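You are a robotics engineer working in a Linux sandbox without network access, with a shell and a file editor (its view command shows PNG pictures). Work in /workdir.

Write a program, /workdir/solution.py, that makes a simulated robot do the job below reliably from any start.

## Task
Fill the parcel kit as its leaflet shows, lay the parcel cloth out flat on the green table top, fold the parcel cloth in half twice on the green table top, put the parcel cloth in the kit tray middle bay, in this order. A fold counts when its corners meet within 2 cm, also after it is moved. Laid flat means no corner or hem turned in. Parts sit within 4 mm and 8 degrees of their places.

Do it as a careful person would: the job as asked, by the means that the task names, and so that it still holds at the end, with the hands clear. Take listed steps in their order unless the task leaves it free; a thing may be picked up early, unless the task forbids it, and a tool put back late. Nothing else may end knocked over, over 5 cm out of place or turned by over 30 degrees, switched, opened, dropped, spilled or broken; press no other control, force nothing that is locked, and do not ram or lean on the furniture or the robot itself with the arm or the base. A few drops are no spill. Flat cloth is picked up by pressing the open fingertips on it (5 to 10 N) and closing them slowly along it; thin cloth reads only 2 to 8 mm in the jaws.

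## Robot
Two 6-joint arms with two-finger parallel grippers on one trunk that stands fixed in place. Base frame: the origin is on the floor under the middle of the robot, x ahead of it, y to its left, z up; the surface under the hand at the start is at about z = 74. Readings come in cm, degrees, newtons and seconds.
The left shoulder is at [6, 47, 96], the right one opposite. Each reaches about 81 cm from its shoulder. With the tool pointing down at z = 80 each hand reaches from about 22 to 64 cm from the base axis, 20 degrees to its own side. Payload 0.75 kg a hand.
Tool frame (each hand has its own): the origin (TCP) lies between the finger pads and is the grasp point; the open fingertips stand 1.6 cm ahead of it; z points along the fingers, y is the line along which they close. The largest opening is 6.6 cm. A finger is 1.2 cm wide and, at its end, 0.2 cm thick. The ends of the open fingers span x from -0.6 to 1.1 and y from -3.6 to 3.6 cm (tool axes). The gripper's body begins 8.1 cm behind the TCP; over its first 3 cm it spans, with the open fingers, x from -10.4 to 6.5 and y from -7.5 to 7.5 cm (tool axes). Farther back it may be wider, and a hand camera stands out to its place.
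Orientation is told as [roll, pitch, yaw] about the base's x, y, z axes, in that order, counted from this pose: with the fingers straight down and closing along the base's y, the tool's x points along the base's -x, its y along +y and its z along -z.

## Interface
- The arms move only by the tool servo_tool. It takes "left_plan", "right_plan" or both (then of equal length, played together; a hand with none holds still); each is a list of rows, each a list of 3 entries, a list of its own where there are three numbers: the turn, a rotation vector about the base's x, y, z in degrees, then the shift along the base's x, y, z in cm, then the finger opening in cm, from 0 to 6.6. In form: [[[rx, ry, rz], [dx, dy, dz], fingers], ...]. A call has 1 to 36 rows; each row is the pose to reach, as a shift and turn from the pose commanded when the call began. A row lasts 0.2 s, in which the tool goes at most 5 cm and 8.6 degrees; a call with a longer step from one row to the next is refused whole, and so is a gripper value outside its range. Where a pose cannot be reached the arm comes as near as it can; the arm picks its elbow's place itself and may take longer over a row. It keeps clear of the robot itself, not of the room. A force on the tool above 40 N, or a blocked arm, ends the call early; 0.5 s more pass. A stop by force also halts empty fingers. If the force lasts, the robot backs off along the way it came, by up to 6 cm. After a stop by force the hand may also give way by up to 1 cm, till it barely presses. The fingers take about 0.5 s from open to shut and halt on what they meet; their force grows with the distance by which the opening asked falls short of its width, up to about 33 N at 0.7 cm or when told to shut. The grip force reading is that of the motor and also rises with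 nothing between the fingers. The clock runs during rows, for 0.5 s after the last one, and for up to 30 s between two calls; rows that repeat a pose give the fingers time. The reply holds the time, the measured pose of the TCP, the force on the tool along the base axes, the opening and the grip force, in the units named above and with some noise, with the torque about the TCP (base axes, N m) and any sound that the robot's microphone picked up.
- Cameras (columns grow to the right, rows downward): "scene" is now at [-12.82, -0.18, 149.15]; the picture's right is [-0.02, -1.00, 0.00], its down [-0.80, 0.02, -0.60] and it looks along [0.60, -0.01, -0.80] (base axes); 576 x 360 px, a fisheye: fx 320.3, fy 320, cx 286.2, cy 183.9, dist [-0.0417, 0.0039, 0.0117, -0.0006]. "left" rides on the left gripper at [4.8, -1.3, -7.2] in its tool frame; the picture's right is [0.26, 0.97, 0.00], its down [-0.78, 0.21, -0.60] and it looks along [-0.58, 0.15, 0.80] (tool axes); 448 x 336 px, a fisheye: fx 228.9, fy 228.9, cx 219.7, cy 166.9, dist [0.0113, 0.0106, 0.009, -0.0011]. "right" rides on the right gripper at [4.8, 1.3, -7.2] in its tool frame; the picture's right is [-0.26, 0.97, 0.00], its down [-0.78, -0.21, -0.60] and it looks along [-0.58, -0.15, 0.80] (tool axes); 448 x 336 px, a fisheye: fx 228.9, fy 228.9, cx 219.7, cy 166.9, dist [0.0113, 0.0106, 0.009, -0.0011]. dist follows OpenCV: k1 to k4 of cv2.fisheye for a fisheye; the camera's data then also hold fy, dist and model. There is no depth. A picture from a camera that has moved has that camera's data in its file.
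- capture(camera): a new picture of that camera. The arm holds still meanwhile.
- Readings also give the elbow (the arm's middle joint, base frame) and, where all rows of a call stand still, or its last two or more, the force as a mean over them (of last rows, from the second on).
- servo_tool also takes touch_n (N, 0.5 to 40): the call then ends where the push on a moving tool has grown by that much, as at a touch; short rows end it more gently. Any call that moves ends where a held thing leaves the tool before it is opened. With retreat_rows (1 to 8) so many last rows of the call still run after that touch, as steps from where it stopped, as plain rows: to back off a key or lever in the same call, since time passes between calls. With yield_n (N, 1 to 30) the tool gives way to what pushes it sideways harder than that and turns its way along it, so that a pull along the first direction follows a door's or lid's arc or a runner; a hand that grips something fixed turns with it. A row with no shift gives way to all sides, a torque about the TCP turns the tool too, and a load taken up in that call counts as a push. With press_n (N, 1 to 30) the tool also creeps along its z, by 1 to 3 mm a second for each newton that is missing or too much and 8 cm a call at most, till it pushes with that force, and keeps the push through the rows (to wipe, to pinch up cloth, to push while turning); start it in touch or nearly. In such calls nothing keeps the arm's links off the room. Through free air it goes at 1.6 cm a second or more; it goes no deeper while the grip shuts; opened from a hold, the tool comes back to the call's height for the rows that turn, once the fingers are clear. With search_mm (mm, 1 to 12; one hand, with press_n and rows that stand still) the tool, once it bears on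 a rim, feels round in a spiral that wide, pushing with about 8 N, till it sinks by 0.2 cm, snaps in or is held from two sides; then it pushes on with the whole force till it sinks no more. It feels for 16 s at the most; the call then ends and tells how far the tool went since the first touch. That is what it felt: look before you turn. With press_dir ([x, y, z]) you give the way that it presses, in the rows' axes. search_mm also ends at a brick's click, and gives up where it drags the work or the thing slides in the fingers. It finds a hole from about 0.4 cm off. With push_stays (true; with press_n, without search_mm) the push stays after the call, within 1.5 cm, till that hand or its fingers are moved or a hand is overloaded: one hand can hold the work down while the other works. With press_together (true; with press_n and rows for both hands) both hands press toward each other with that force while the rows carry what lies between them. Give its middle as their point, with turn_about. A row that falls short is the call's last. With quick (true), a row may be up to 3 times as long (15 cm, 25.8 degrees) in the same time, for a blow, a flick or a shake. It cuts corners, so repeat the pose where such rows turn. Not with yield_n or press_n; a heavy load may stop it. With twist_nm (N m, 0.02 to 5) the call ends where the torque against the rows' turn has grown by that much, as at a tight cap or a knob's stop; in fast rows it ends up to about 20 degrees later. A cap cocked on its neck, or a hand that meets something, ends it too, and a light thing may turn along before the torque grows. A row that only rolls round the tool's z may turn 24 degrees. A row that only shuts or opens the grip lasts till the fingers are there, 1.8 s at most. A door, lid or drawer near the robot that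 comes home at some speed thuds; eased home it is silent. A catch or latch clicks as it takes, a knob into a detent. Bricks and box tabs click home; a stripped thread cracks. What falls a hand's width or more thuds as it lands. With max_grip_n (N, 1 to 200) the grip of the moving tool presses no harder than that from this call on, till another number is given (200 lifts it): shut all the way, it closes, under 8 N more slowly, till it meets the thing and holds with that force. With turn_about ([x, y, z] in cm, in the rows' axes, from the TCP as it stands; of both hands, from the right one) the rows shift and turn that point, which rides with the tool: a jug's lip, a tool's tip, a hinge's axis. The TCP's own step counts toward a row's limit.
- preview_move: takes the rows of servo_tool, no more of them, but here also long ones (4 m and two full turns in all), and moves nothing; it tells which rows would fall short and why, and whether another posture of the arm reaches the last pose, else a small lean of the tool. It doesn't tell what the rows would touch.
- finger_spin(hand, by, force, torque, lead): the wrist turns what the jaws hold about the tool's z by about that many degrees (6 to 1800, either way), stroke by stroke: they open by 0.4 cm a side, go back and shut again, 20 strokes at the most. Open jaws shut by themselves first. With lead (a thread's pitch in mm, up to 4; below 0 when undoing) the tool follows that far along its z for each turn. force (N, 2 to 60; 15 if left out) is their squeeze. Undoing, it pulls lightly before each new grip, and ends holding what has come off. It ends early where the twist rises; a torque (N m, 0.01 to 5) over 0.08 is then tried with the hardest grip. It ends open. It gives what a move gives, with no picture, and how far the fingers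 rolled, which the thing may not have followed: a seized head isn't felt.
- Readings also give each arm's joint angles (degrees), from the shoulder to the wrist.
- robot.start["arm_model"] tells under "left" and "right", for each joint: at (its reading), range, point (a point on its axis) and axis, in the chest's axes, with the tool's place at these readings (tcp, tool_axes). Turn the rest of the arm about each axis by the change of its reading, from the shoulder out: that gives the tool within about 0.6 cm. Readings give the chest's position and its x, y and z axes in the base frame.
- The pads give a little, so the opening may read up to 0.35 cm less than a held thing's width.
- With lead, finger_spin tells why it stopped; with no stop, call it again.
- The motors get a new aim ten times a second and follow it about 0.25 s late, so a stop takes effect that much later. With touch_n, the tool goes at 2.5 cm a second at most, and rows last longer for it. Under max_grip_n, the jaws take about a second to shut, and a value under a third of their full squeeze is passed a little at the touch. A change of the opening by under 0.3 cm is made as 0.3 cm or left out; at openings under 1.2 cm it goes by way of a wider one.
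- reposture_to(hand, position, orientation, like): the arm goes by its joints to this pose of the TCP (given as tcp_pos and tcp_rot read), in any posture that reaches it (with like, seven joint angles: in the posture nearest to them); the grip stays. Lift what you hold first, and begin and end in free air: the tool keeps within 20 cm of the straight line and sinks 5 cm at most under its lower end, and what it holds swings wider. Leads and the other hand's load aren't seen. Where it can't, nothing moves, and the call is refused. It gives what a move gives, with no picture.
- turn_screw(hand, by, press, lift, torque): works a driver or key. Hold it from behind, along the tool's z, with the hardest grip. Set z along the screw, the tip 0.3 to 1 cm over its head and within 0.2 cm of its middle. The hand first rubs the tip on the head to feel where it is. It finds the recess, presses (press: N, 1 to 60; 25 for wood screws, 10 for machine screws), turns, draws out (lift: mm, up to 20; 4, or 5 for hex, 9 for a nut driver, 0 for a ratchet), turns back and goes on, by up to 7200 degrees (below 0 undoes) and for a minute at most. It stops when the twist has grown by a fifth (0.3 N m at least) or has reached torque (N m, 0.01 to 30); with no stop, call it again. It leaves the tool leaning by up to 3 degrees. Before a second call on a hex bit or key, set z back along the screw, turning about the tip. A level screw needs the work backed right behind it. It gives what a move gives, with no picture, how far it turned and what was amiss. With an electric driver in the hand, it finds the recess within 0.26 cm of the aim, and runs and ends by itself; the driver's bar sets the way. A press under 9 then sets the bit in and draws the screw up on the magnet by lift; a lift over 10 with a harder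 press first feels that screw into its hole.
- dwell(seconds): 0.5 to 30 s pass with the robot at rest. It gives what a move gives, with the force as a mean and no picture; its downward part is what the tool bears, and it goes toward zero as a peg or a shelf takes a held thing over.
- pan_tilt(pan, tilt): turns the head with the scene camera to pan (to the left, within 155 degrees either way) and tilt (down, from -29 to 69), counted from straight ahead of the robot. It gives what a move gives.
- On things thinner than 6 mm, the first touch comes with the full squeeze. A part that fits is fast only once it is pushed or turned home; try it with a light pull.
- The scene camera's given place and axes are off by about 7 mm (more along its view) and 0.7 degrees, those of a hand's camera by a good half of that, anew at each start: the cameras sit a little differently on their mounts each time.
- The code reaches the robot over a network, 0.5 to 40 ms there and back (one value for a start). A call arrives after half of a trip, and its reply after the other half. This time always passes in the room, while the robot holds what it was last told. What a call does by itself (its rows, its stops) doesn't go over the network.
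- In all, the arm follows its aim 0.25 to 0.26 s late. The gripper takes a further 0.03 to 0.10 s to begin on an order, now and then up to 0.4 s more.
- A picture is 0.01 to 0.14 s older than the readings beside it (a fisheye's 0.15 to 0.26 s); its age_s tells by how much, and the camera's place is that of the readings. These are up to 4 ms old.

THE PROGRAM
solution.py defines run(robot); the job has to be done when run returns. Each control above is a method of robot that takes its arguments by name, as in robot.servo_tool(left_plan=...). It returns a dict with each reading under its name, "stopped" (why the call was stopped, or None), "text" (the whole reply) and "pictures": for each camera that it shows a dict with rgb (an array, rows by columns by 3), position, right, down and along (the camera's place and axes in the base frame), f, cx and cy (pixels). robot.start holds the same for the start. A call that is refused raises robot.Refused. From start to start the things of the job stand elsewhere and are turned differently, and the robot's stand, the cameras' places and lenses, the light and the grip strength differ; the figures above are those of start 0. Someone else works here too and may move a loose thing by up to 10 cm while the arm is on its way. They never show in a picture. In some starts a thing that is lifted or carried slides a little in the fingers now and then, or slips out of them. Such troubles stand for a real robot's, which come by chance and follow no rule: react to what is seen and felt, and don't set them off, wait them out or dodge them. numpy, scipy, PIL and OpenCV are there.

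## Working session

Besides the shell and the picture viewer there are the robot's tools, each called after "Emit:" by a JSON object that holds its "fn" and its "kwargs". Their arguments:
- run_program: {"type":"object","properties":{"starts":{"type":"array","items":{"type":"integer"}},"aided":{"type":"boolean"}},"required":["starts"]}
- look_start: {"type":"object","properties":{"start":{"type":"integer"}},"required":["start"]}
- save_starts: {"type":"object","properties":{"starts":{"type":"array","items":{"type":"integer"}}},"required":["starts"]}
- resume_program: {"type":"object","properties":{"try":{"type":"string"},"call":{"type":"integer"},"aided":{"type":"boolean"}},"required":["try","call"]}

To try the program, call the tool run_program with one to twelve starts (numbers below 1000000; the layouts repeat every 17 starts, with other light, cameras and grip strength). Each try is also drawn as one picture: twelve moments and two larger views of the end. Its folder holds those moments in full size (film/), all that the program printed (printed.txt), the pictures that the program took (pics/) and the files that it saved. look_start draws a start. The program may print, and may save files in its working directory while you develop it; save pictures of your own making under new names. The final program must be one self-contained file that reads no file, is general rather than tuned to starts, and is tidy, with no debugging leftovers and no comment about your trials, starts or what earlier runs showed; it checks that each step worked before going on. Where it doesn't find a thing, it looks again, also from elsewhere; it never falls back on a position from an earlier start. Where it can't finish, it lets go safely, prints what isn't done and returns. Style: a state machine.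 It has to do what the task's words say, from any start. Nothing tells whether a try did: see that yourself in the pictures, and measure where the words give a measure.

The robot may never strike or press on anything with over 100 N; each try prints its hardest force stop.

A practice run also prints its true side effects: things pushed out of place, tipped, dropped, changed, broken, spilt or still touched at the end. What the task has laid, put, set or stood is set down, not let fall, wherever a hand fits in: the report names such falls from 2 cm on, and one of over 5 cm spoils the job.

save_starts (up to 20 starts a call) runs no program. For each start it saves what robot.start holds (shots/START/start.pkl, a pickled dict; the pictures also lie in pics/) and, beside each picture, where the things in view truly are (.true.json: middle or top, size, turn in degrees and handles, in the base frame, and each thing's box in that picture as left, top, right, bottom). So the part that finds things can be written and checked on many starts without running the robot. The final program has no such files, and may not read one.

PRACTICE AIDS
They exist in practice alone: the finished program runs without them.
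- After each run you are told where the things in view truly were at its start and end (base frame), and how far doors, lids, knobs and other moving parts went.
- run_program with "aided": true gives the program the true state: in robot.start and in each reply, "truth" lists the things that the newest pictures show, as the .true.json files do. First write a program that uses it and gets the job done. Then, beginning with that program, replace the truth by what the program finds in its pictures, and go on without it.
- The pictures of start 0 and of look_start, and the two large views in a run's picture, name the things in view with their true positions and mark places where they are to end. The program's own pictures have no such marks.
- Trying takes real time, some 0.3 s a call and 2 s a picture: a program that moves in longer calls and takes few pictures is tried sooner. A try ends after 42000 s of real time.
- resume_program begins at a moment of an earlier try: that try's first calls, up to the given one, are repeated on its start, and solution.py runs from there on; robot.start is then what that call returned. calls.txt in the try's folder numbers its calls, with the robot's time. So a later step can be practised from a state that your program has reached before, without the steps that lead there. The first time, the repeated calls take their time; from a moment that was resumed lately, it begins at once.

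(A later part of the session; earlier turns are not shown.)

```bash
cd /workdir && cat dev/dbg.py dev/e5.py src/z_job.py
```

```text
import numpy as np, pickle, cv2, time, os
from PIL import Image
np.set_printoptions(suppress=True,linewidth=220,precision=2)
QUIET=[False]; ECHO=[False]; STATE={'t':0,'n':0}
def fmt(a):
    if isinstance(a,np.ndarray) and a.shape==(4,4):
        return 'P(%.2f %.2f %.2f|x %.1f|z %.3f %.3f %.3f)'%(*a[:3,3],np.degrees(np.arctan2(a[1,0],a[0,0])),*a[:3,2])
    if isinstance(a,(float,np.floating)): return '%.2f'%a
    if isinstance(a,(list,tuple)): return '('+' '.join(fmt(x) for x in a)+')'
    return str(a)
def log(*a):
    s='[%d %.0f] '%(STATE['n'],STATE['t'])+' '.join(fmt(x) for x in a)
    if ECHO[0]: print(s)
    elif not QUIET[0]:
        with open('log.txt','a') as f: f.write(s+'\n')
def keep(name,obj):
    if ECHO[0] or QUIET[0]: return
    os.makedirs('keep',exist_ok=True)
    pickle.dump(obj,open('keep/%s.pkl'%name,'wb'))
def overlay(view,items=(),z=1):
    im=view.rgb.copy(); im[view.hidden>0]=im[view.hidden>0]//2+np.uint8([0,0,50])
    im=cv2.resize(im,None,fx=z,fy=z,interpolation=cv2.INTER_CUBIC)
    for k,it in enumerate(items):
        P=it[0].edges(it[1],view.eye)[0] if isinstance(it,tuple) else np.reshape(it,(-1,3))
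        for u in (view.pixel(P)+.5)*z-.5: cv2.circle(im,(int(round(u[0])),int(round(u[1]))),1 if isinstance(it,tuple) else 2,[(0,255,255),(255,255,0),(255,0,255)][k%3],-1)
    return im
def snap(name,view,items=()):
    if ECHO[0] or QUIET[0]: return
    os.makedirs('dbg',exist_ok=True)
    im=view if isinstance(view,np.ndarray) else overlay(view,items,2)
    Image.fromarray(im).save('dbg/%04d_%s.jpg'%(STATE['n'],name.replace(' ','_')),quality=90)
def truth(thing):
    """the true entry nearest to a thing's supposed middle, as text"""
    try:
        T=thing.T;m=thing.middle if hasattr(thing.shape,'length') else T[:3,3]-T[:3,2]*thing.shape.half[2]
        t=min((t for t in STATE['truth'] if t['name']==thing.shape.name),key=lambda t:np.linalg.norm(t['centre']-m))
        return 'mine-true %s true %s yaw %s tilt %s'%((m-t['centre']).round(2),t['centre'],t.get('yaw'),t.get('tilt'))
    except Exception as e: return ''
def _shared(G): return {k:v for k,v in G.items() if k in ('TRAY','BLACK','PINK','REEL','BOTTLE','CANDLE','WAX','SEAL','LEAFLET')}
def checkpoint(job,state,G):
    if ECHO[0] or QUIET[0]: return
    ids={id(v):k for k,v in _shared(G).items()};ids[id(job.rig.robot)]='robot'
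    class P(pickle.Pickler):
        def persistent_id(s,o):
            if isinstance(o,type) and G.get(o.__name__) is o: return 'class '+o.__name__
            return ids.get(id(o))
        def reducer_override(s,o):
            if type(o).__name__=='View': return (object.__new__,(type(o),),dict(o.__dict__,maps=None))
            return NotImplemented
    os.makedirs('keep',exist_ok=True)
    P(open('keep/ck%04d.pkl'%STATE['n'],'wb'),2).dump((job,state,dict(STATE)))
def restore(path,robot,G):
    class U(pickle.Unpickler):
        def persistent_load(s,k): return robot if k=='robot' else G[k[6:]] if k.startswith('class ') else G[k]
    job,state,st=U(open(path,'rb')).load();STATE.update(st)
    return job,state
def resumed(robot,G):
    """(job,state) if this run is a resume; dev/resume.json maps 'time' of the moment to a checkpoint"""
    import glob,json
    if robot.start.get('time',0)<1: return None
    best=None
    for d in open('/workdir/dev/resume.txt').read().split():
        for l in open(f'/workdir/runs/{d}/log.txt'):
            if ' CHECKPOINT ' in l:
                w=l.split();k=w.index('CHECKPOINT');miss=abs(float(w[k+2])-robot.start['left_tcp_pos'][0])+abs(float(w[k+3])-robot.start['right_tcp_pos'][1])+abs(float(w[k+4])-robot.start['time'])/20
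                if best is None or miss<=best[0]: best=(miss,f'/workdir/runs/{d}/keep/ck%04d.pkl'%int(w[k+1]))
    job,state=restore(best[1],robot,G);log('resumed',best)
    return job,state
def mark(job,state,G):
    log('STATE',state,'CHECKPOINT',STATE['n'],job.rig.left.fk(job.rig.left.q)[0,3],job.rig.right.fk(job.rig.right.q)[1,3],float(STATE['t']))
    checkpoint(job,state,G)
# ---- cloth
V={}; BIAS=[np.eye(4)]
def tc():
    return next((t for t in STATE.get('truth') or [] if t['name']=='parcel cloth'),None)
def own():
    t=tc(); return None if not t or 'own_corners' not in t else np.array(t['own_corners'])@BIAS[0][:3,:3].T+BIAS[0][:3,3]
def view(c,v,name='v'):
    if ECHO[0] or QUIET[0]: return
    name+='-'+(v.arm.name if v.arm else 'scene'); snap(name,v.rgb)
    if V.get('keep'): keep('view%04d_%s'%(STATE['n'],name),dict(rgb=v.rgb,lens=v.lens,frame=v.frame,hidden=v.hidden,reference=v.reference,arm=v.arm and v.arm.name,truth=STATE.get('truth') or [],tcps=[b.tcp for b in c.rig.arms],bias=BIAS[0],tray=c.finder.tray.T,leaflet=c.finder.leaflet.T))
def status(name):
    C=own()
    if C is not None:
        D=np.linalg.norm(C[:,None]-C,axis=-1)
        log('TRUE',name,C.round(2).tolist(),'open',tc()['lies_open'],'top',tc()['top_z'],'d01 %.1f d32 %.1f d03 %.1f d12 %.1f max %.1f'%(D[0,1],D[3,2],D[0,3],D[1,2],D.max()))
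def shots(c,name):
    if not V.get('shots'): return
    for a in [a for a in c.rig.arms if a.tcp[0,3]>18 and abs(a.tcp[1,3])<56][:2]+[None]*(name!='pinched'): view(c,c.rig.picture(a),name)
    status(name); log('widths',[a.width for a in c.rig.arms],[a.tcp[:3,3] for a in c.rig.arms])
def crease(c,across):
    C=own()
    if C is None: return ''
    out=[]
    for a,b in (c.rig.arms,c.rig.arms[::-1]):
        p,q=[x.tcp[:3,:3]@(.25,0,1.6)+x.tcp[:3,3] for x in (a,b)]; d=(C-p)@across; near=np.linalg.norm(C-p,axis=1)<np.linalg.norm(C-q,axis=1)
        out.append(d[near].round(2).tolist())
    return 'true offsets %s'%out
def outline(c,vs):
    status('look')
    if ECHO[0] or QUIET[0]: return
    o=c.outline; m=o.middle; H=27; st=H/195; g=np.arange(H,-H,-st)[:390]; P=np.stack(np.meshgrid(g+m[0],g+m[1],[74.15],indexing='ij'),-1)[:,:,0]; acc=0;w=0
    for v in vs:
        k=v.sees(P)*(1/np.linalg.norm(P-v.eye,axis=-1))**8; u=v.pixel(P).astype(np.float32); acc=acc+k[...,None]*cv2.remap(v.rgb,u[...,0],u[...,1],cv2.INTER_LINEAR); w=w+k
    im=np.ascontiguousarray(np.uint8(acc/(w[...,None]+1e-40))); U=lambda p:(int(round((m[1]+H-p[1])/st)),int(round((m[0]+H-p[0])/st)))
    for p,s in zip(o.rim,o.sure): cv2.circle(im,U(p),0,(0,0,255) if s else (255,0,255))
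    for k,p in enumerate(own() if own() is not None else []): cv2.circle(im,U(p),2,(255,0,0),-1); cv2.putText(im,str(k),U(p-(2,0,0)),0,.4,(255,0,0),1)
    for k in o.corners()[:6]:
        a=np.radians(k.inward); cv2.line(im,U(k.point),U(k.point+2.3*np.array([np.cos(a),np.sin(a),0])),(0,255,255),1); cv2.putText(im,'%d'%(100*k.score),U(k.point+(1,0,0)),0,.45,(255,255,0),1)
    cv2.putText(im,'%.0f %.0f'%tuple(m[:2]),(300,385),0,.45,(255,255,255),1); snap('top',im)
def behind(corner,folds,share):
    """the true verdict, where there is one"""
    C=own()
    if C is None or not V.get('true behind'): return share
    near=C[np.argsort(np.linalg.norm(C[:,:2]-corner[:2],axis=1))[:2*folds]]
    low=near[:,2].min()<75.6; log('true behind',low,near[:,2]); return float(low)
# dev driver: whole job, with variants, error capture and a real-time cap
import os, time, traceback
def bias(job):
    A, B = [], []
    for t in job.finder.parts:
        c = [np.array(u['centre']) for u in dbg.STATE.get('truth') or [] if u['name'] == t.shape.name]
        if t.T is not None and c:
            c = min(c, key=lambda p: norm(p - t.middle))
            if norm(c - t.middle) < 2.5: A.append(c[:2]); B.append(t.middle[:2])
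    if len(A) > 3:
        A, B = np.array(A), np.array(B); a, b = A - A.mean(0), B - B.mean(0)
        ang = np.degrees(np.arctan2((a[:, 0] * b[:, 1] - a[:, 1] * b[:, 0]).sum(), (a * b).sum()))
        R = turn(2, ang); dbg.BIAS[0] = pose(np.r_[B.mean(0), 0] - R @ np.r_[A.mean(0), 0], R); log('BIAS', len(A), ang, B.mean(0) - A.mean(0))
def run(robot):
    if (again := dbg.resumed(robot, globals())): job, state = again
    else: job, state = Job(robot), 'wake'
    s = int(os.getcwd().split('start')[-1]); t0 = time.time()
    dbg.V.update(shots=1, keep=1, D=4)
    if s % 3 == 1: dbg.V.update(stow=(5.5, 3.4, 3.4, 1), slant=0.7)
    if s % 6 == 3: dbg.V.update(stow=(6.4, 2.4, 6.0, 0), slant=0.05)
    def wrap_state(name, f):
        def g(job):
            if time.time() - t0 > 60 * 115 and name not in ('finish', 'stow', 'check'):
                log('TIME UP'); dbg.status('end'); return 'done'
            try:
                n = f(job)
                if name == 'survey': bias(job)
                return n
            except Retry: raise
            except Exception as e:
                log('EXCEPTION', traceback.format_exc()); raise Retry('EXCEPTION ' + repr(e)[:80])
        return g
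    Job.STATES = {k: wrap_state(k, f) for k, f in Job.STATES.items()}
    Job.PATIENCE = 11
    job.run(state)
    if job.kit.slot and job.calibrated and time.time() - t0 < 60 * 90:
        log('KIT SKIPPED'); print('kit skipped')
        for slot in job.kit.slots: slot.thing = slot.thing or True
        job.run('inspect')
    log('REAL MIN', (time.time() - t0) / 60)
# ---------------------------------------------------------------- the job

class Job:
    """The state machine. Each state gives the name of the next one."""

    PATIENCE = 14

    def __init__(self, robot):
        self.rig = Rig(robot)
        self.finder = Finder(self.rig)
        self.kit = Kit(self.rig, self.finder)
        self.cloth = Cloth(self.rig, self.finder)
        self.calibrated = False
        self.views = []

    @property
    def carrier(self):
        return next((arm for arm in self.rig.arms[::-1] if arm.load), None)

    @property
    def progress(self):
        return sum(slot.thing is not None for slot in self.kit.slots) + self.cloth.stage

    def wake(self):
        rig = self.rig
        rig.call("pan_tilt", pan=-3, tilt=52)
        rig.must({arm: arm.line(arm.tcp, pose(pos(arm.tcp) * (0, 1, 0) + (28, 0, 106), DOWN)) for arm in rig.arms})
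        rig.park(*rig.arms)
        return "calibrate"

    def calibrate(self):
        self.finder.overview()
        snap('scene', self.finder.scene)  # DBG
        self.views = self.finder.calibrate()
        self.calibrated = True
        return "survey"

    def survey(self):
        self.finder.look_around(self.views)
        for t in self.finder.parts: log(t.shape.name, t.T, dbg.truth(t) if t.T is not None else '')  # DBG
        self.views = []
        return "take"

    def take(self):
        return self.kit.take() if self.kit.slot else "inspect"

    def pass_on(self):
        self.kit.pass_block()
        return "seat"

    def set_down(self):
        self.kit.set_down(self.carrier)
        return "take"

    def seat(self):
        self.kit.seat()
        return "take"

    def inspect(self):
        return self.cloth.inspect()

    def spread(self):
        return self.cloth.spread()

    def fetch(self):
        return self.cloth.fetch()

    def fold(self):
        return self.cloth.fold()

    def stow(self):
        return self.cloth.stow()

    def check(self):
        return self.cloth.check()

    def regain(self):
        """Lays down whatever of the cloth the hands still hold."""
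        self.cloth.put_down()
        return "inspect"

    def recover(self):
        """Frees the hands, looks at everything anew, and goes back to the step that is due."""
        rig, finder, kit = self.rig, self.finder, self.kit
        for arm in rig.arms[::-1]:
            if arm.load and not holds(arm, arm.load.shape):
                if rig.other(arm).load is None:
                    arm.load.T = arm.tcp @ arm.held
                    finder.lose(arm.load)
                arm.load = None
        if rig.left.load and rig.right.load:
            kit.let_go(rig.left, OPEN, 8)
        for arm in rig.arms:
            if not arm.load and arm.grip < 1:
                rig.fingers({arm: OPEN})
            rig.rise(arm)
        if not self.calibrated:
            rig.park(*rig.arms)
            return "calibrate"
        if not self.carrier:
            kit.check_slot()
        rig.park(*rig.arms)
        tray = finder.tray.T
        finder.refresh(finder.overview())
        snap('recover', finder.scene)  # DBG
        if not self.carrier:
            finder.look_around([finder.scene], (False, True), finder.trace)
            return "take"
        moved = norm(pos(finder.tray.T) - pos(tray)) > 1
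        return "seat" if moved and self.carrier is rig.right and self.carrier.load.standing else "set down"

    def give_up(self):
        """Puts down what the hands hold, and tells what is left to do."""
        left = [f"the {slot.shape.name} is not in its place" for slot in self.kit.slots if not slot.thing]
        print("Not done:", "; ".join(left + list(Cloth.DUTIES[self.cloth.stage:])))
        for arm in self.rig.arms[::-1]:
            if arm.load:
                self.kit.abandon(arm)
        if not self.kit.slot:
            self.cloth.put_down()
        return "finish"

    def finish(self):
        for arm in self.rig.arms:
            self.rig.rise(arm)
        self.rig.park(*self.rig.arms)
        return "done"

    STATES = {"wake": wake, "calibrate": calibrate, "survey": survey, "take": take, "pass on": pass_on,
              "set down": set_down, "seat": seat, "recover": recover, "inspect": inspect, "spread": spread,
              "fetch": fetch, "fold": fold, "stow": stow, "check": check, "regain": regain,
              "give up": give_up, "finish": finish}

    def run(self, state="wake"):
        best, idle = self.progress, 0
        while state != "done":
            dbg.mark(self, state, globals())  # DBG
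            try:
                state = self.STATES[state](self)
            except Retry as problem:
                print(f"{state}: {problem}")
                log('RETRY', problem)  # DBG
                state = {"give up": "finish", "finish": "done"}.get(state, "recover" if self.kit.slot else "regain")
            best, idle = max(best, self.progress), 0 if self.progress > best else idle + 1
            if idle == self.PATIENCE and state not in ("finish", "done"):
                state = "give up"


def run(robot):
    if (again := dbg.resumed(robot, globals())): return again[0].run(again[1])  # DBG
    Job(robot).run()
```

```bash
cd /workdir && cat src/f_kit.py
```

```text
# ---------------------------------------------------------------- filling the kit

class Slot:
    """A place for a shape in a host, whose top is the rim of that place."""

    def __init__(self, shape, host, place):
        self.shape, self.host, self.place, self.thing = shape, host, place, None
        self.spins = np.arange(0, 360, 180 if isinstance(shape, Block) else 90 if shape.sides == 4 else 15)

    @property
    def T(self):
        return self.host.T @ pose(self.place)


def wide(shape):
    return min(OPEN, shape.width + 2.2)


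def holds(arm, shape):
    return -shape.give < arm.width - shape.width < 0.35


def grasps(shape, T):
    """Tool poses that hold a shape lying or standing at T, their costs, and a label for how it sits in the hand."""
    if isinstance(shape, Block):
        along, yaw, pitch = mesh(np.arange(-8, 9, 2), (0, 180), (-40, -25, -12, 0, 12, 25, 35)).T
        poses = pose(along[:, None] * X, tool(yaw, pitch))
        poses[:, 2, 3] = (-1.1 if T[2, 3] > shape.top + 0.2 else -1.7) - lowest_tip(poses)
        return T @ poses, np.abs(along) / 3 + np.abs(pitch - 5) / 40, np.arange(len(poses))
    if T[2, 2] > 0.9:
        yaws = heading(T[:, 0]) + np.arange(0, 360, 90 if shape.sides == 4 else 15)
        yaw, pitch = mesh(yaws, np.arange(-75, 46, 15)).T
        poses = pose(apply(T, shape.grip * Z), tool(yaw, pitch)) @ pose((-0.2, 0, -0.3))
        return poses, (pitch / 30) ** 2 + 0.3 * (pitch < 0), pitch
    height, yaw, pitch, roll = mesh((shape.grip - 0.7, shape.length / 2 + 0.5), heading(T[:, 2]) + np.array([0, 180]),
                                    (-60, -45, -35, -20, 0, 20, 35), (0, -12, 12, -24, 24)).T
    poses = pose(apply(T, height[:, None] * Z), tool(yaw, 0, roll) @ turn(1, pitch)) @ pose((-0.2, 0, -0.7))
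    surface = T[2, 3] - shape.profile[0, 1]
    sunk = np.maximum(0, surface + 0.25 - lowest_tip(poses, 0.8 * wide(shape)))
    poses[:, :3, 3] += sunk[:, None] * (Z + np.tan(np.radians(roll))[:, None] * -turn(2, yaw)[..., 1])
    costs = np.abs(pitch) / 90 + (shape.grip - height) / 8 + (roll / 12) ** 2
    return poses, costs, 1000 * height + yaw + pitch / 1000


def gripped(shape, held):
    """The pose in the hand once the fingers have squared it up."""
    axis = held[:3, 0 if isinstance(shape, Block) else 2]
    R = swing(axis, unit(axis * (1, 0, 1))) @ held[:3, :3]
    if isinstance(shape, Block):
        R = swing(R[:, 1], np.sign(R[1, 1]) * Y) @ R
    elif shape.sides == 4:
        R = R @ turn(2, wrap(heading(R[1]), 90))
    return pose(pos(held) * (1, 0, 1), R)


def carried(shape, before, after):
    """The level move that takes a shape from one pose to the other, or None if it is a large one."""
    if abs(before[2, 2] - after[2, 2]) > 0.3 or abs(before[2, 3] - after[2, 3]) > 0.6:
        return None
    if isinstance(shape, Block):
        centre, spin = np.zeros(3), wrap(heading(after[:, 0]) - heading(before[:, 0]), 180)
    elif before[2, 2] < 0.9:
        centre = shape.length / 2 * Z
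        spin = wrap(heading(after[:, 2]) - heading(before[:, 2]), 180 if shape.reversible else 360)
    else:
        centre, spin = np.zeros(3), wrap(heading(after[:, 0]) - heading(before[:, 0]), 90) * (shape.sides == 4)
    a, b = apply(before, centre), apply(after, centre)
    return pose(b, turn(2, spin)) @ pose(-a) if norm(b - a) < 1.5 and abs(spin) < 20 else None


class Kit:
    """Takes the blocks and parts and seats them, in the leaflet's order."""

    def __init__(self, rig, finder):
        self.rig, self.finder = rig, finder
        self.slots = [Slot(shape, finder.tray, (0, side * TRAY.SIDE_BAY, TRAY.FLOOR + 4))
                      for shape, side in ((BLACK, 1), (PINK, -1))]
        for shape, block, holes in ((REEL, finder.black, (0, 3)), (BOTTLE, finder.black, (1, 2)),
                                    (CANDLE, finder.pink, (0, 4)), (WAX, finder.pink, (1, 3)), (SEAL, finder.pink, (2,))):
            self.slots += [Slot(shape, block, (block.shape.holes[k][0], 0, -4)) for k in holes]

    @property
    def slot(self):
        return next((slot for slot in self.slots if not slot.thing), None)

    # ------------------------------------------------------------ planning

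    def picks(self, arm, thing):
        """The best (cost, tool pose, pose in the hand) for each way to hold the thing, cheapest first."""
        shape, best = thing.shape, {}
        variants = [thing.T]
        if not thing.standing and shape.reversible:
            variants.append(thing.T @ pose(shape.length * Z, turn(0, 180)))
        for k, T in enumerate(variants):
            poses, costs, labels = grasps(shape, T)
            costs = costs + self.rig.effort(arm, poses, backed(poses, 7), wide(shape), [thing])
            for n in np.argsort(costs)[:np.isfinite(costs).sum()]:
                if (k, labels[n]) not in best:
                    best[k, labels[n]] = costs[n], poses[n], gripped(shape, inv(poses[n]) @ T)
        return sorted(best.values(), key=lambda entry: entry[0])

    def seat_pose(self, held, spins):
        poses = self.slot.T @ pose(R=turn(2, spins)) @ inv(held)
        poses[..., 2, 3] += np.maximum(0.05, self.slot.host.T[2, 3] + 0.25 - lowest_tip(poses))
        return poses

    def seating(self, helds):
        """For each pose in the right hand, the cost and the spin of the best way to seat it."""
        slot = self.slot
        poses = self.seat_pose(np.array(helds)[:, None], slot.spins).reshape(-1, 4, 4)
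        costs = self.rig.effort(self.rig.right, poses, shifted(poses, 7 * Z), min(OPEN, slot.shape.width + 1.0),
                            [slot.host, self.finder.tray])
        costs = (costs + 20 * (poses[:, 2, 2] > -0.75)).reshape(len(helds), -1)
        return costs.min(1), slot.spins[costs.argmin(1)]

    def free_spots(self, thing):
        """Spots on the table for a thing, their costs and the room around them, best first."""
        finder = self.finder
        spots = mesh(np.arange(24, 58, 1.5), np.arange(-45, 45, 1.5))
        others = [t for t in self.rig.things if t.T is not None and t is not thing]
        room = np.min([t.distance(on_table(spots, 1.0)) for t in others] + [TRAY.beside(finder.tray.T, spots)], 0)
        room = np.minimum(room, spots[:, 0] - finder.front + 3)
        reach = norm(spots - self.rig.right.shoulder[:2])
        costs = (np.maximum(0, reach - 55) / 4 + 3 * (reach > 68) + np.maximum(0, 7 - room) ** 2 / 8
                 + np.maximum(0, 29 - spots[:, 0]) / 6 + norm(spots - thing.middle[:2]) / 100)
        if thing.shape is not self.slot.shape:
            costs += 5 * (norm(spots - thing.middle[:2]) < 10)
        order = np.argsort(np.where(room > 2.8, costs, np.inf))[:(room > 2.8).sum()]
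        return spots[order], costs[order], room[order]

    def staging(self, arm, thing, held, free):
        """The cost and the thing's pose for the best free spot from which the right hand can take it."""
        shape, (spots, costs, room) = thing.shape, free
        postures = [(0, 2.8, pose(4 * Z))] if isinstance(shape, Block) else [
            (0, 2.8, np.eye(4)), (8, 6.5, shifted(shape.lying((0, 0), 0), -TABLE * Z))]
        for extra, need, posture in postures:
            grasp = posture @ inv(held)
            if grasp[2, 2] > -0.2 or lowest_tip(grasp) < 0:
                continue
            roomy = np.flatnonzero(room > need)
            for batch in (roomy[:12], roomy[12:80:2], roomy[80::4]):
                index, spins = mesh(batch, np.arange(0, 360, 15)).T
                places = pose(on_table(spots[index]), turn(2, spins))
                able = np.flatnonzero(arm.ik(places @ grasp)[1] > 4)
                if isinstance(shape, Block):
                    able = able[self.finder.vacant(apply(places[able] @ posture, shape.skin)[..., :2], thing)]
                able = able[::1 + len(able) // 150]
                poses = places[able] @ grasp
                total = costs[index[able]] + self.rig.effort(arm, poses, backed(poses, 7), wide(shape), [thing])
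                if np.isfinite(total).any():
                    return extra + total.min(), places[able[total.argmin()]] @ posture
        return np.inf, None

    def handover(self, block, left_ways):
        """The best (cost, left way, block's pose in the air, pose in the right hand) for passing a block on."""
        left, right = self.rig.arms
        poses, costs, _ = grasps(block.shape, np.eye(4))
        costs = costs + self.seating(inv(poses))[0]
        x, y, z, yaw = mesh((33, 29, 38), (0, -5, 5), (93, 97), np.arange(0, 360, 22.5)).T
        stages = pose(np.c_[x, y, z], turn(2, yaw))
        takers = [(costs[k], poses[k], right.hand(poses[k]), right.ik(stages @ poses[k])[1] > 1)
                  for k in np.argsort(costs)[:np.isfinite(costs).sum()]]
        givers = [(way, left.hand(inv(way[2])), left.ik(stages @ inv(way[2]))[1] > 1) for way in left_ways]
        pairs = sorted(itertools.product(givers, takers), key=lambda pair: pair[0][0][0] + pair[1][0])
        for (way, left_hand, left_able), (cost, taking, right_hand, right_able) in pairs:
            giving, near = inv(way[2]), stages[left_able & right_able]
            if not len(near) or norm(pos(giving) - pos(taking)) < 5 or apart(left_hand, right_hand) < 2.5:
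                continue
            efforts = sum(self.rig.effort(arm, near @ T, backed(near @ T, 8), OPEN, [block])
                          for arm, T in ((left, giving), (right, taking)))
            for k in np.argsort(efforts)[:4]:
                if np.isfinite(efforts[k]) and apart(left.balls(near[k] @ giving, OPEN),
                                                     right.balls(near[k] @ taking, OPEN)) > 2.2:
                    return way[0] + cost + efforts[k], way, near[k], inv(taking)
        return np.inf, None, None, None

    def plan(self, thing):
        """The cheapest (cost, arm, tool pose, next state) with which to take a thing."""
        left, right = self.rig.arms
        wanted = thing.shape is self.slot.shape
        detour = 4 * thing.standing + 6 * thing.handled
        ways = {right: self.picks(right, thing)}
        plans = [(np.inf, None, None, None)]
        if wanted and thing.standing and ways[right]:
            extras = self.seating([held for _, _, held in ways[right]])[0]
            plans += [(cost + extra, right, T, "seat") for (cost, T, _), extra in zip(ways[right], extras)]
        best = min(plans, key=lambda p: p[0])
        if best[0] < max(detour, 1):
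            return best
        ways[left] = self.picks(left, thing)
        if wanted and isinstance(thing.shape, Block):
            cost, way, _, _ = self.handover(thing, ways[left])
            if cost + 2 < best[0]:
                best = (cost + 2, left, way[1], "pass on")
            detour += 20
        free = self.free_spots(thing)
        for cost, T, held, arm in sorted((way + (arm,) for arm in ways for way in ways[arm]), key=lambda w: w[0])[:40]:
            if cost + detour + 0.5 < best[0]:
                total = cost + detour + self.staging(arm, thing, held, free)[0]
                best = min(best, (total, arm, T, "set down"), key=lambda p: p[0])
        return best

    def choose(self):
        """The thing to take next and its plan: one for the next slot, or else one that stands in its way."""
        loose = [t for t in self.finder.loose([self.finder.black, self.finder.pink] + self.finder.parts)
                 if t.T is not None]
        wanted = sorted((t for t in loose if t.shape is self.slot.shape),
                        key=lambda t: norm(t.middle - self.rig.right.shoulder) + 30 * (not t.standing))
        if not wanted:
            raise Retry(f"no {self.slot.shape.name} is in sight")
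        neighbours = sorted((t for t in loose if t not in wanted), key=lambda t: t.distance(wanted[0].middle))
        for thing in wanted + neighbours[:3]:
            plan = self.plan(thing)
            log('plan', thing.shape.name, thing.T, plan[0], plan[1] and plan[1].name, plan[2:])  # DBG
            if plan[1]:
                return thing, plan
        raise Retry(f"no hand can get at the {self.slot.shape.name}")

    # ------------------------------------------------------------ taking

    def spot(self, thing, view):
        """Measures where a thing on the table is now."""
        if isinstance(thing.shape, Part):
            return self.finder.track(thing, [view])
        return self.finder.find_block(thing, view)

    def take(self):
        """Picks up the next thing; tells what is to be done with it."""
        rig = self.rig
        thing, (_, arm, grasp, errand) = self.choose()
        shape = thing.shape
        rig.park(rig.other(arm))
        arm.grip = wide(shape)
        rig.go(arm, backed(grasp, 7))
        for _ in range(3):
            before, view = thing.T, rig.picture(arm)
            if not self.spot(thing, view):
                snap('lost', view, [(shape, before)])  # DBG
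                self.finder.lose(thing)
                raise Retry(f"the {shape.name} is not where it was")
            log('spot', shape.name, thing.T, pos(thing.T) - pos(before), dbg.truth(thing), 'grasp', grasp)  # DBG
            snap('spot', view, [(shape, thing.T)])  # DBG
            self.finder.refresh(view)
            change = carried(shape, before, thing.T)
            if change is None:
                return "take"
            grasp = change @ grasp
            if norm(apply(change, thing.middle) - thing.middle) < 0.6:
                break
        if not np.isfinite(self.rig.effort(arm, grasp[None], backed(grasp, 4)[None], wide(shape), [thing])[0]):
            return "take"
        rig.slide(arm, backed(grasp, 4), grasp, step=2.0)
        self.grip(arm, thing)
        rig.slide(arm, shifted(arm.tcp, 5 * Z), step=2.0)
        self.inspect(arm)
        return errand

    def grip(self, arm, thing):
        self.rig.fingers({arm: 0}, thing.shape.squeeze)
        log('grip', thing.shape.name, arm.width, thing.shape.width, arm.force)  # DBG
        if not holds(arm, thing.shape):
            width = arm.width
            self.let_go(arm, wide(thing.shape))
            if isinstance(thing.shape, Part):
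                self.finder.lose(thing)
            raise Retry(f"the fingers shut to {width} cm, not on the {thing.shape.name}")
        T = thing.T
        if not thing.standing and thing.shape.reversible and apply(inv(T), pos(arm.tcp))[2] < thing.shape.length / 2:
            T = T @ pose(thing.shape.length * Z, turn(0, 180))
        arm.load = thing
        arm.held = arm.taken = gripped(thing.shape, inv(arm.tcp) @ T)

    def let_go(self, arm, opening, away=7):
        self.rig.fingers({arm: opening})
        arm.load = None
        self.rig.slide(arm, backed(arm.tcp, away), step=2.0)

    def inspect(self, arm):
        """Measures how the load sits in the fingers; gives the view, with the load hidden."""
        thing, tcp = arm.load, arm.tcp
        shape = thing.shape
        if not holds(arm, shape):
            raise Retry(f"the {shape.name} has left the fingers")
        view = self.rig.picture(arm)
        T = tcp @ arm.taken
        if isinstance(shape, Block):
            shape = shape.squashed(arm.width)
            starts = [tcp @ pose((x, 0, z), turn(1, tilt)) @ arm.taken
                      for x, z, tilt in ((0, 0, 0), (0, 0.6, 0), (0, 0, 6), (0, 0, -6), (0.7, 0, 0), (-0.7, 0, 0))]
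            firm, loose = (1, 1, 1, 0.2, 0.1, 0.1), (2, 4, 1.5, 0.5, 0.15, 0.4)
        else:
            x, z, tilt = mesh(np.linspace(-1.2, 1.2, 13), np.linspace(-0.5, 1.5, 9), np.linspace(-24, 24, 13)).T
            poses = tcp @ pose(np.c_[x, 0 * x, z], turn(1, tilt)) @ arm.taken
            scores = shape.rate([view], poses) - 0.03 * (np.abs(x) + np.abs(z) + np.abs(tilt) / 15)
            starts = [T, tcp @ arm.held] + [poses[k] for k in np.argsort(-scores)[:2]]
            firm, loose = (0.5, 0.7, 0.01, 0.1, 0.06, 0.05), (0.7, 4, 0.01, 0.25, 0.08, 0.5)
        fit = Fit([view], shape, T, firm, (5, 3, 2), tcp, 1.0)
        slipped = max((Fit([view], shape, start, loose, (8, 5, 3, 2), tcp) for start in starts), key=lambda f: f.count)
        log('inspect', shape.name, [(f.count, round(f.quality, 2), (pos(f.T) - pos(T)) @ tcp[:3, :3], rotvec(f.T[:3, :3] @ T[:3, :3].T) @ tcp[:3, :3]) for f in (fit, slipped)])  # DBG
        if slipped.quality > max(0.35, fit.quality + 0.13):
            fit, arm.taken = slipped, inv(tcp) @ slipped.T
        if fit.quality > 0.25:
            arm.held = inv(tcp) @ fit.T
        thing.T = tcp @ arm.held
        log('   held', fit is slipped, dbg.truth(thing))  # DBG
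        snap('inspect', view, [(shape, T), (shape, thing.T)]); keep('inspect%04d' % dbg.STATE['n'], (view.rgb, view.lens, view.frame, view.hidden, view.reference, tcp, T, shape.name, arm.width))  # DBG
        view.hide(apply(thing.T, shape.skin), 5)
        return view

    # ------------------------------------------------------------ passing on

    def pass_block(self):
        rig, (left, right) = self.rig, self.rig.arms
        block = left.load
        _, _, stage, held = self.handover(block, [(0, None, left.held)])
        if stage is None:
            raise Retry("the hands cannot meet on the block")
        rig.go(left, stage @ inv(left.held))
        self.inspect(left)
        right.grip = OPEN
        rig.go(right, backed(block.T @ inv(held), 7))
        view = rig.picture(right)
        fit = Fit([view], block.shape.squashed(left.width), block.T, (1, 1, 1, 0.3, 0.3, 0.2), (8, 5, 3, 2), trust=1.0)
        log('pass', fit.count, fit.quality, block.T, fit.T); snap('pass', view, [(block.shape.squashed(left.width), fit.T)])  # DBG
        if not holds(left, block.shape):
            raise Retry(f"the {block.shape.name} has left the fingers")
        block.T = fit.T if fit.quality > 0.35 else block.T
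        grasp = block.T @ inv(held)
        rig.slide(right, backed(grasp, 3), grasp, step=1.5)
        self.grip(right, block)
        self.let_go(left, OPEN, 8)
        rig.park(left)

    def set_down(self, arm):
        rig, thing = self.rig, arm.load
        _, target = self.staging(arm, thing, arm.held, self.free_spots(thing))
        if target is None:
            raise Retry(f"no free spot for the {thing.shape.name}")
        rig.go(arm, shifted(target @ inv(arm.held), 3 * Z))
        self.inspect(arm)
        goal = target @ inv(arm.held)
        rig.slide(arm, shifted(goal, 1.0 * Z), step=2.0)
        rig.slide(arm, goal, step=0.6, free=False)
        log('set down', target, pos(arm.tcp) - pos(goal), arm.force, goal)  # DBG
        thing.T = target
        thing.handled += thing.standing
        self.let_go(arm, wide(thing.shape))

    def abandon(self, arm):
        """Gets rid of the load: on a free spot, or else straight down on whatever is below."""
        try:
            self.set_down(arm)
        except Retry:
            if arm.load:
                drop = apply(arm.tcp @ arm.held, arm.load.shape.skin)[:, 2].min() - TABLE
                self.rig.follow({arm: self.rig.way(arm, [shifted(arm.tcp, -drop * Z)], 1.0)}, free=False, touch_n=6)
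                self.let_go(arm, wide(arm.load.shape))

    # ------------------------------------------------------------ seating

    def sight_host(self, arm):
        """Measures the load, and the place of what it goes into; tells whether that was found at rest."""
        host = self.slot.host
        view = self.inspect(arm)
        view.floor = host.T[2, 3] - 0.5
        for other in self.rig.things:
            if other.placed and isinstance(other.shape, Part):
                view.hide(apply(other.T, other.shape.skin * (1.15, 1.15, 1)), 2)
        fit = Fit([view], host.shape, host.T, (0.3, 0.3, 0.7, 0.2, 0.2, 0.08), (6, 4, 2))
        log('host', fit.count, fit.quality, pos(fit.T) - pos(host.T), rotvec(fit.T[:3, :3] @ host.T[:3, :3].T), dbg.truth(host)); snap('host', view, [(host.shape, fit.T)])  # DBG
        if fit.quality < 0.3:
            fit = self.finder.find_slab(host, view, 3, (0.3, 0.3, 1.5, 0.5, 0.5, 0.08), least=0.3)
        if not fit:
            raise Retry(f"the {host.shape.name} is not where it was")
        moved = norm(pos(fit.T)[:2] - pos(host.T)[:2])
        self.finder.lay(host, fit.T)
        return moved < 0.7

    def over(self, arm, spin, height):
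        """The tool pose with the load's lowest point so high above the rim."""
        T = self.seat_pose(arm.held, spin)
        return shifted(T, (self.slot.host.T[2, 3] + height - apply(T @ arm.held, self.slot.shape.skin)[:, 2].min()) * Z)

    def vantage(self, arm, view, T):
        """A tool pose near T at which the load and the fingers, as this view has them, hide little of the tray's rim."""
        tray, view = self.finder.tray, copy.copy(view)
        points, along, _ = TRAY.edges(tray.T, view.eye)
        crosswise = np.abs(along @ tray.T[:3, 1]) > 0.7
        shifts = mesh((0, -4, 4), (0, -4, 4, -7, 7), (0, 3, 6))
        poses = shifted(T, shifts)
        costs = norm(shifts) / 25 + self.rig.effort(arm, poses, poses, arm.width, [])
        for k, own in enumerate(poses):
            view.frame = own @ arm.mount
            seen = view.sees(points) & (norm(points - pos(self.slot.T)) < 22)
            costs[k] += 8 / (1 + seen[crosswise].sum()) + 15 / (1 + seen[~crosswise].sum())
        log('vantage', shifts[costs.argmin()], costs.min(), costs[0])  # DBG
        return poses[costs.argmin()]

    def sink_in(self, arm, spin):
        """Lowers a part straight into its hole; tells whether it went in."""
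        self.rig.slide(arm, self.over(arm, spin, 0.45), step=1.5)
        self.rig.settle(arm, self.over(arm, spin, 0.45), pos(arm.held))
        return self.lower(arm, self.over(arm, spin, -0.7)) and self.lower(arm, self.seat_pose(arm.held, spin))

    def tip_in(self, arm, spin):
        """Lowers one end of a block into its bay and against the end wall, then the other; tells whether it is in."""
        rig, home = self.rig, self.slot.T @ pose(R=turn(2, spin))

        def tipped(end, past, height, tilt):
            edge = pose((end * arm.load.shape.half[0], 0, -4))
            return home @ edge @ pose((end * past, 0, height - TRAY.FLOOR), turn(1, end * tilt)) @ inv(arm.held @ edge)

        end = max((1, -1), key=lambda e: arm.ik(tipped(e, -0.7, -1.2, 6))[1])
        rig.slide(arm, tipped(end, -0.7, 2.0, 6), tipped(end, -0.7, 0.6, 6), step=1.5)
        rig.settle(arm, tipped(end, -0.7, 0.6, 6), pos(arm.held), 0.12)
        if not self.lower(arm, tipped(end, -0.7, -1.2, 6)):
            return False
        rig.slide(arm, tipped(end, 0.45, -1.2, 6), tipped(end, 0.45, -1.2, 0), step=0.45, free=False)
        if not self.lower(arm, shifted(self.seat_pose(arm.held, spin), 0.15 * end * home[:3, 0])):
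            return False
        self.inspect(arm)
        return abs(arm.load.T[2, 0]) < 0.05 and arm.load.T[2, 3] < home[2, 3] + 1.2

    def seat(self):
        rig, arm, slot = self.rig, self.rig.right, self.slot
        thing, block = arm.load, isinstance(slot.shape, Block)
        view = self.inspect(arm) if block else None
        (cost,), (spin,) = self.seating([arm.held])
        if not np.isfinite(cost):
            raise Retry(f"the {slot.shape.name} sits badly in the hand")
        for attempt in range(4):
            above = self.over(arm, spin, 3.0)
            if block:
                above = self.vantage(arm, view, above)
            if attempt:
                rig.slide(arm, shifted(arm.tcp, (above - arm.tcp)[2, 3] * Z), above, step=1.5)
            else:
                rig.go(arm, above)
            if self.sight_host(arm) and (self.tip_in if block else self.sink_in)(arm, spin):
                break
        else:
            raise Retry(f"the {slot.shape.name} does not go in")
        thing.T = slot.T @ pose(R=turn(2, spin))
        rig.fingers({arm: slot.shape.width + 1.0})
        arm.load = None
        if block:
            self.press(arm, thing)
        rig.slide(arm, shifted(arm.tcp, 6 * Z), step=2.0)
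        if not self.shows(thing, rig.picture(arm)):
            if not block:
                self.finder.lose(thing)
            raise Retry(f"the {slot.shape.name} is not seen in its place")
        thing.placed, slot.thing = True, thing
        log('seated', slot.shape.name, dbg.truth(thing))  # DBG

    def lower(self, arm, goal):
        """Lowers the tool; tells whether it got there."""
        stopped = self.rig.follow({arm: self.rig.way(arm, [goal], 0.8)}, free=False)
        log('lower', pos(arm.tcp) - pos(goal), arm.force, arm.width)  # DBG
        return not stopped and arm.tcp[2, 3] - goal[2, 3] < 0.35

    def press(self, arm, block):
        """Pushes a block down with a fingertip on each side of its top."""
        touching = shifted(arm.tcp, (block.T[2, 3] - lowest_tip(arm.tcp)) * Z)
        self.rig.slide(arm, shifted(touching, 3 * Z), step=2.0)
        self.rig.fingers({arm: 4.0})
        self.lower(arm, shifted(touching, -0.3 * Z))

    def shows(self, thing, view):
        """Whether this view shows the thing in the next slot."""
        shape = thing.shape
        view.floor = self.slot.host.T[2, 3]
        if isinstance(shape, Block):
            found = self.finder.find_block(thing, view, 3)
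            log('shows', found, thing.T, self.slot.T); snap('shows', view, [(shape, thing.T)])  # DBG
            return found and thing.T[2, 2] > 0.9995 and norm((pos(thing.T) - pos(self.slot.T)) * (1, 1, 3)) < 1.5
        value = shape.score(view, pos(thing.T)[None], thing.T[None, :3, 2])[0][0]
        log('shows', shape.name, value, Fit([view], shape, thing.T, (1, 1, 3, 0.15, 0.15, 0.1), (5, 3, 2)).quality); snap('shows', view, [(shape, thing.T)])  # DBG
        return value > 0.2

    def check_slot(self):
        """Looks whether a thing that was lost at the next slot sits in it after all."""
        rig, slot, finder = self.rig, self.slot, self.finder
        thing = next((t for t in finder.loose(rig.things) if t.shape is slot.shape
                      and (t.T is None or isinstance(t.shape, Block))), None)
        last = None if thing is None else finder.trace if thing.T is None else pos(thing.T)
        if last is not None and norm((last - pos(slot.T))[:2]) < 3:
            for pitch in (0, 25):
                goal = rig.viewpoint(rig.right, pos(slot.T) + 4 * Z, 22, pitches=(pitch, pitch - 10))
                if goal is not None and not slot.thing:
                    rig.go(rig.right, goal)
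                    thing.T = slot.T
                    if self.shows(thing, rig.picture(rig.right)):
                        thing.placed, slot.thing = True, thing
                    elif isinstance(thing.shape, Part):
                        thing.T = None
```

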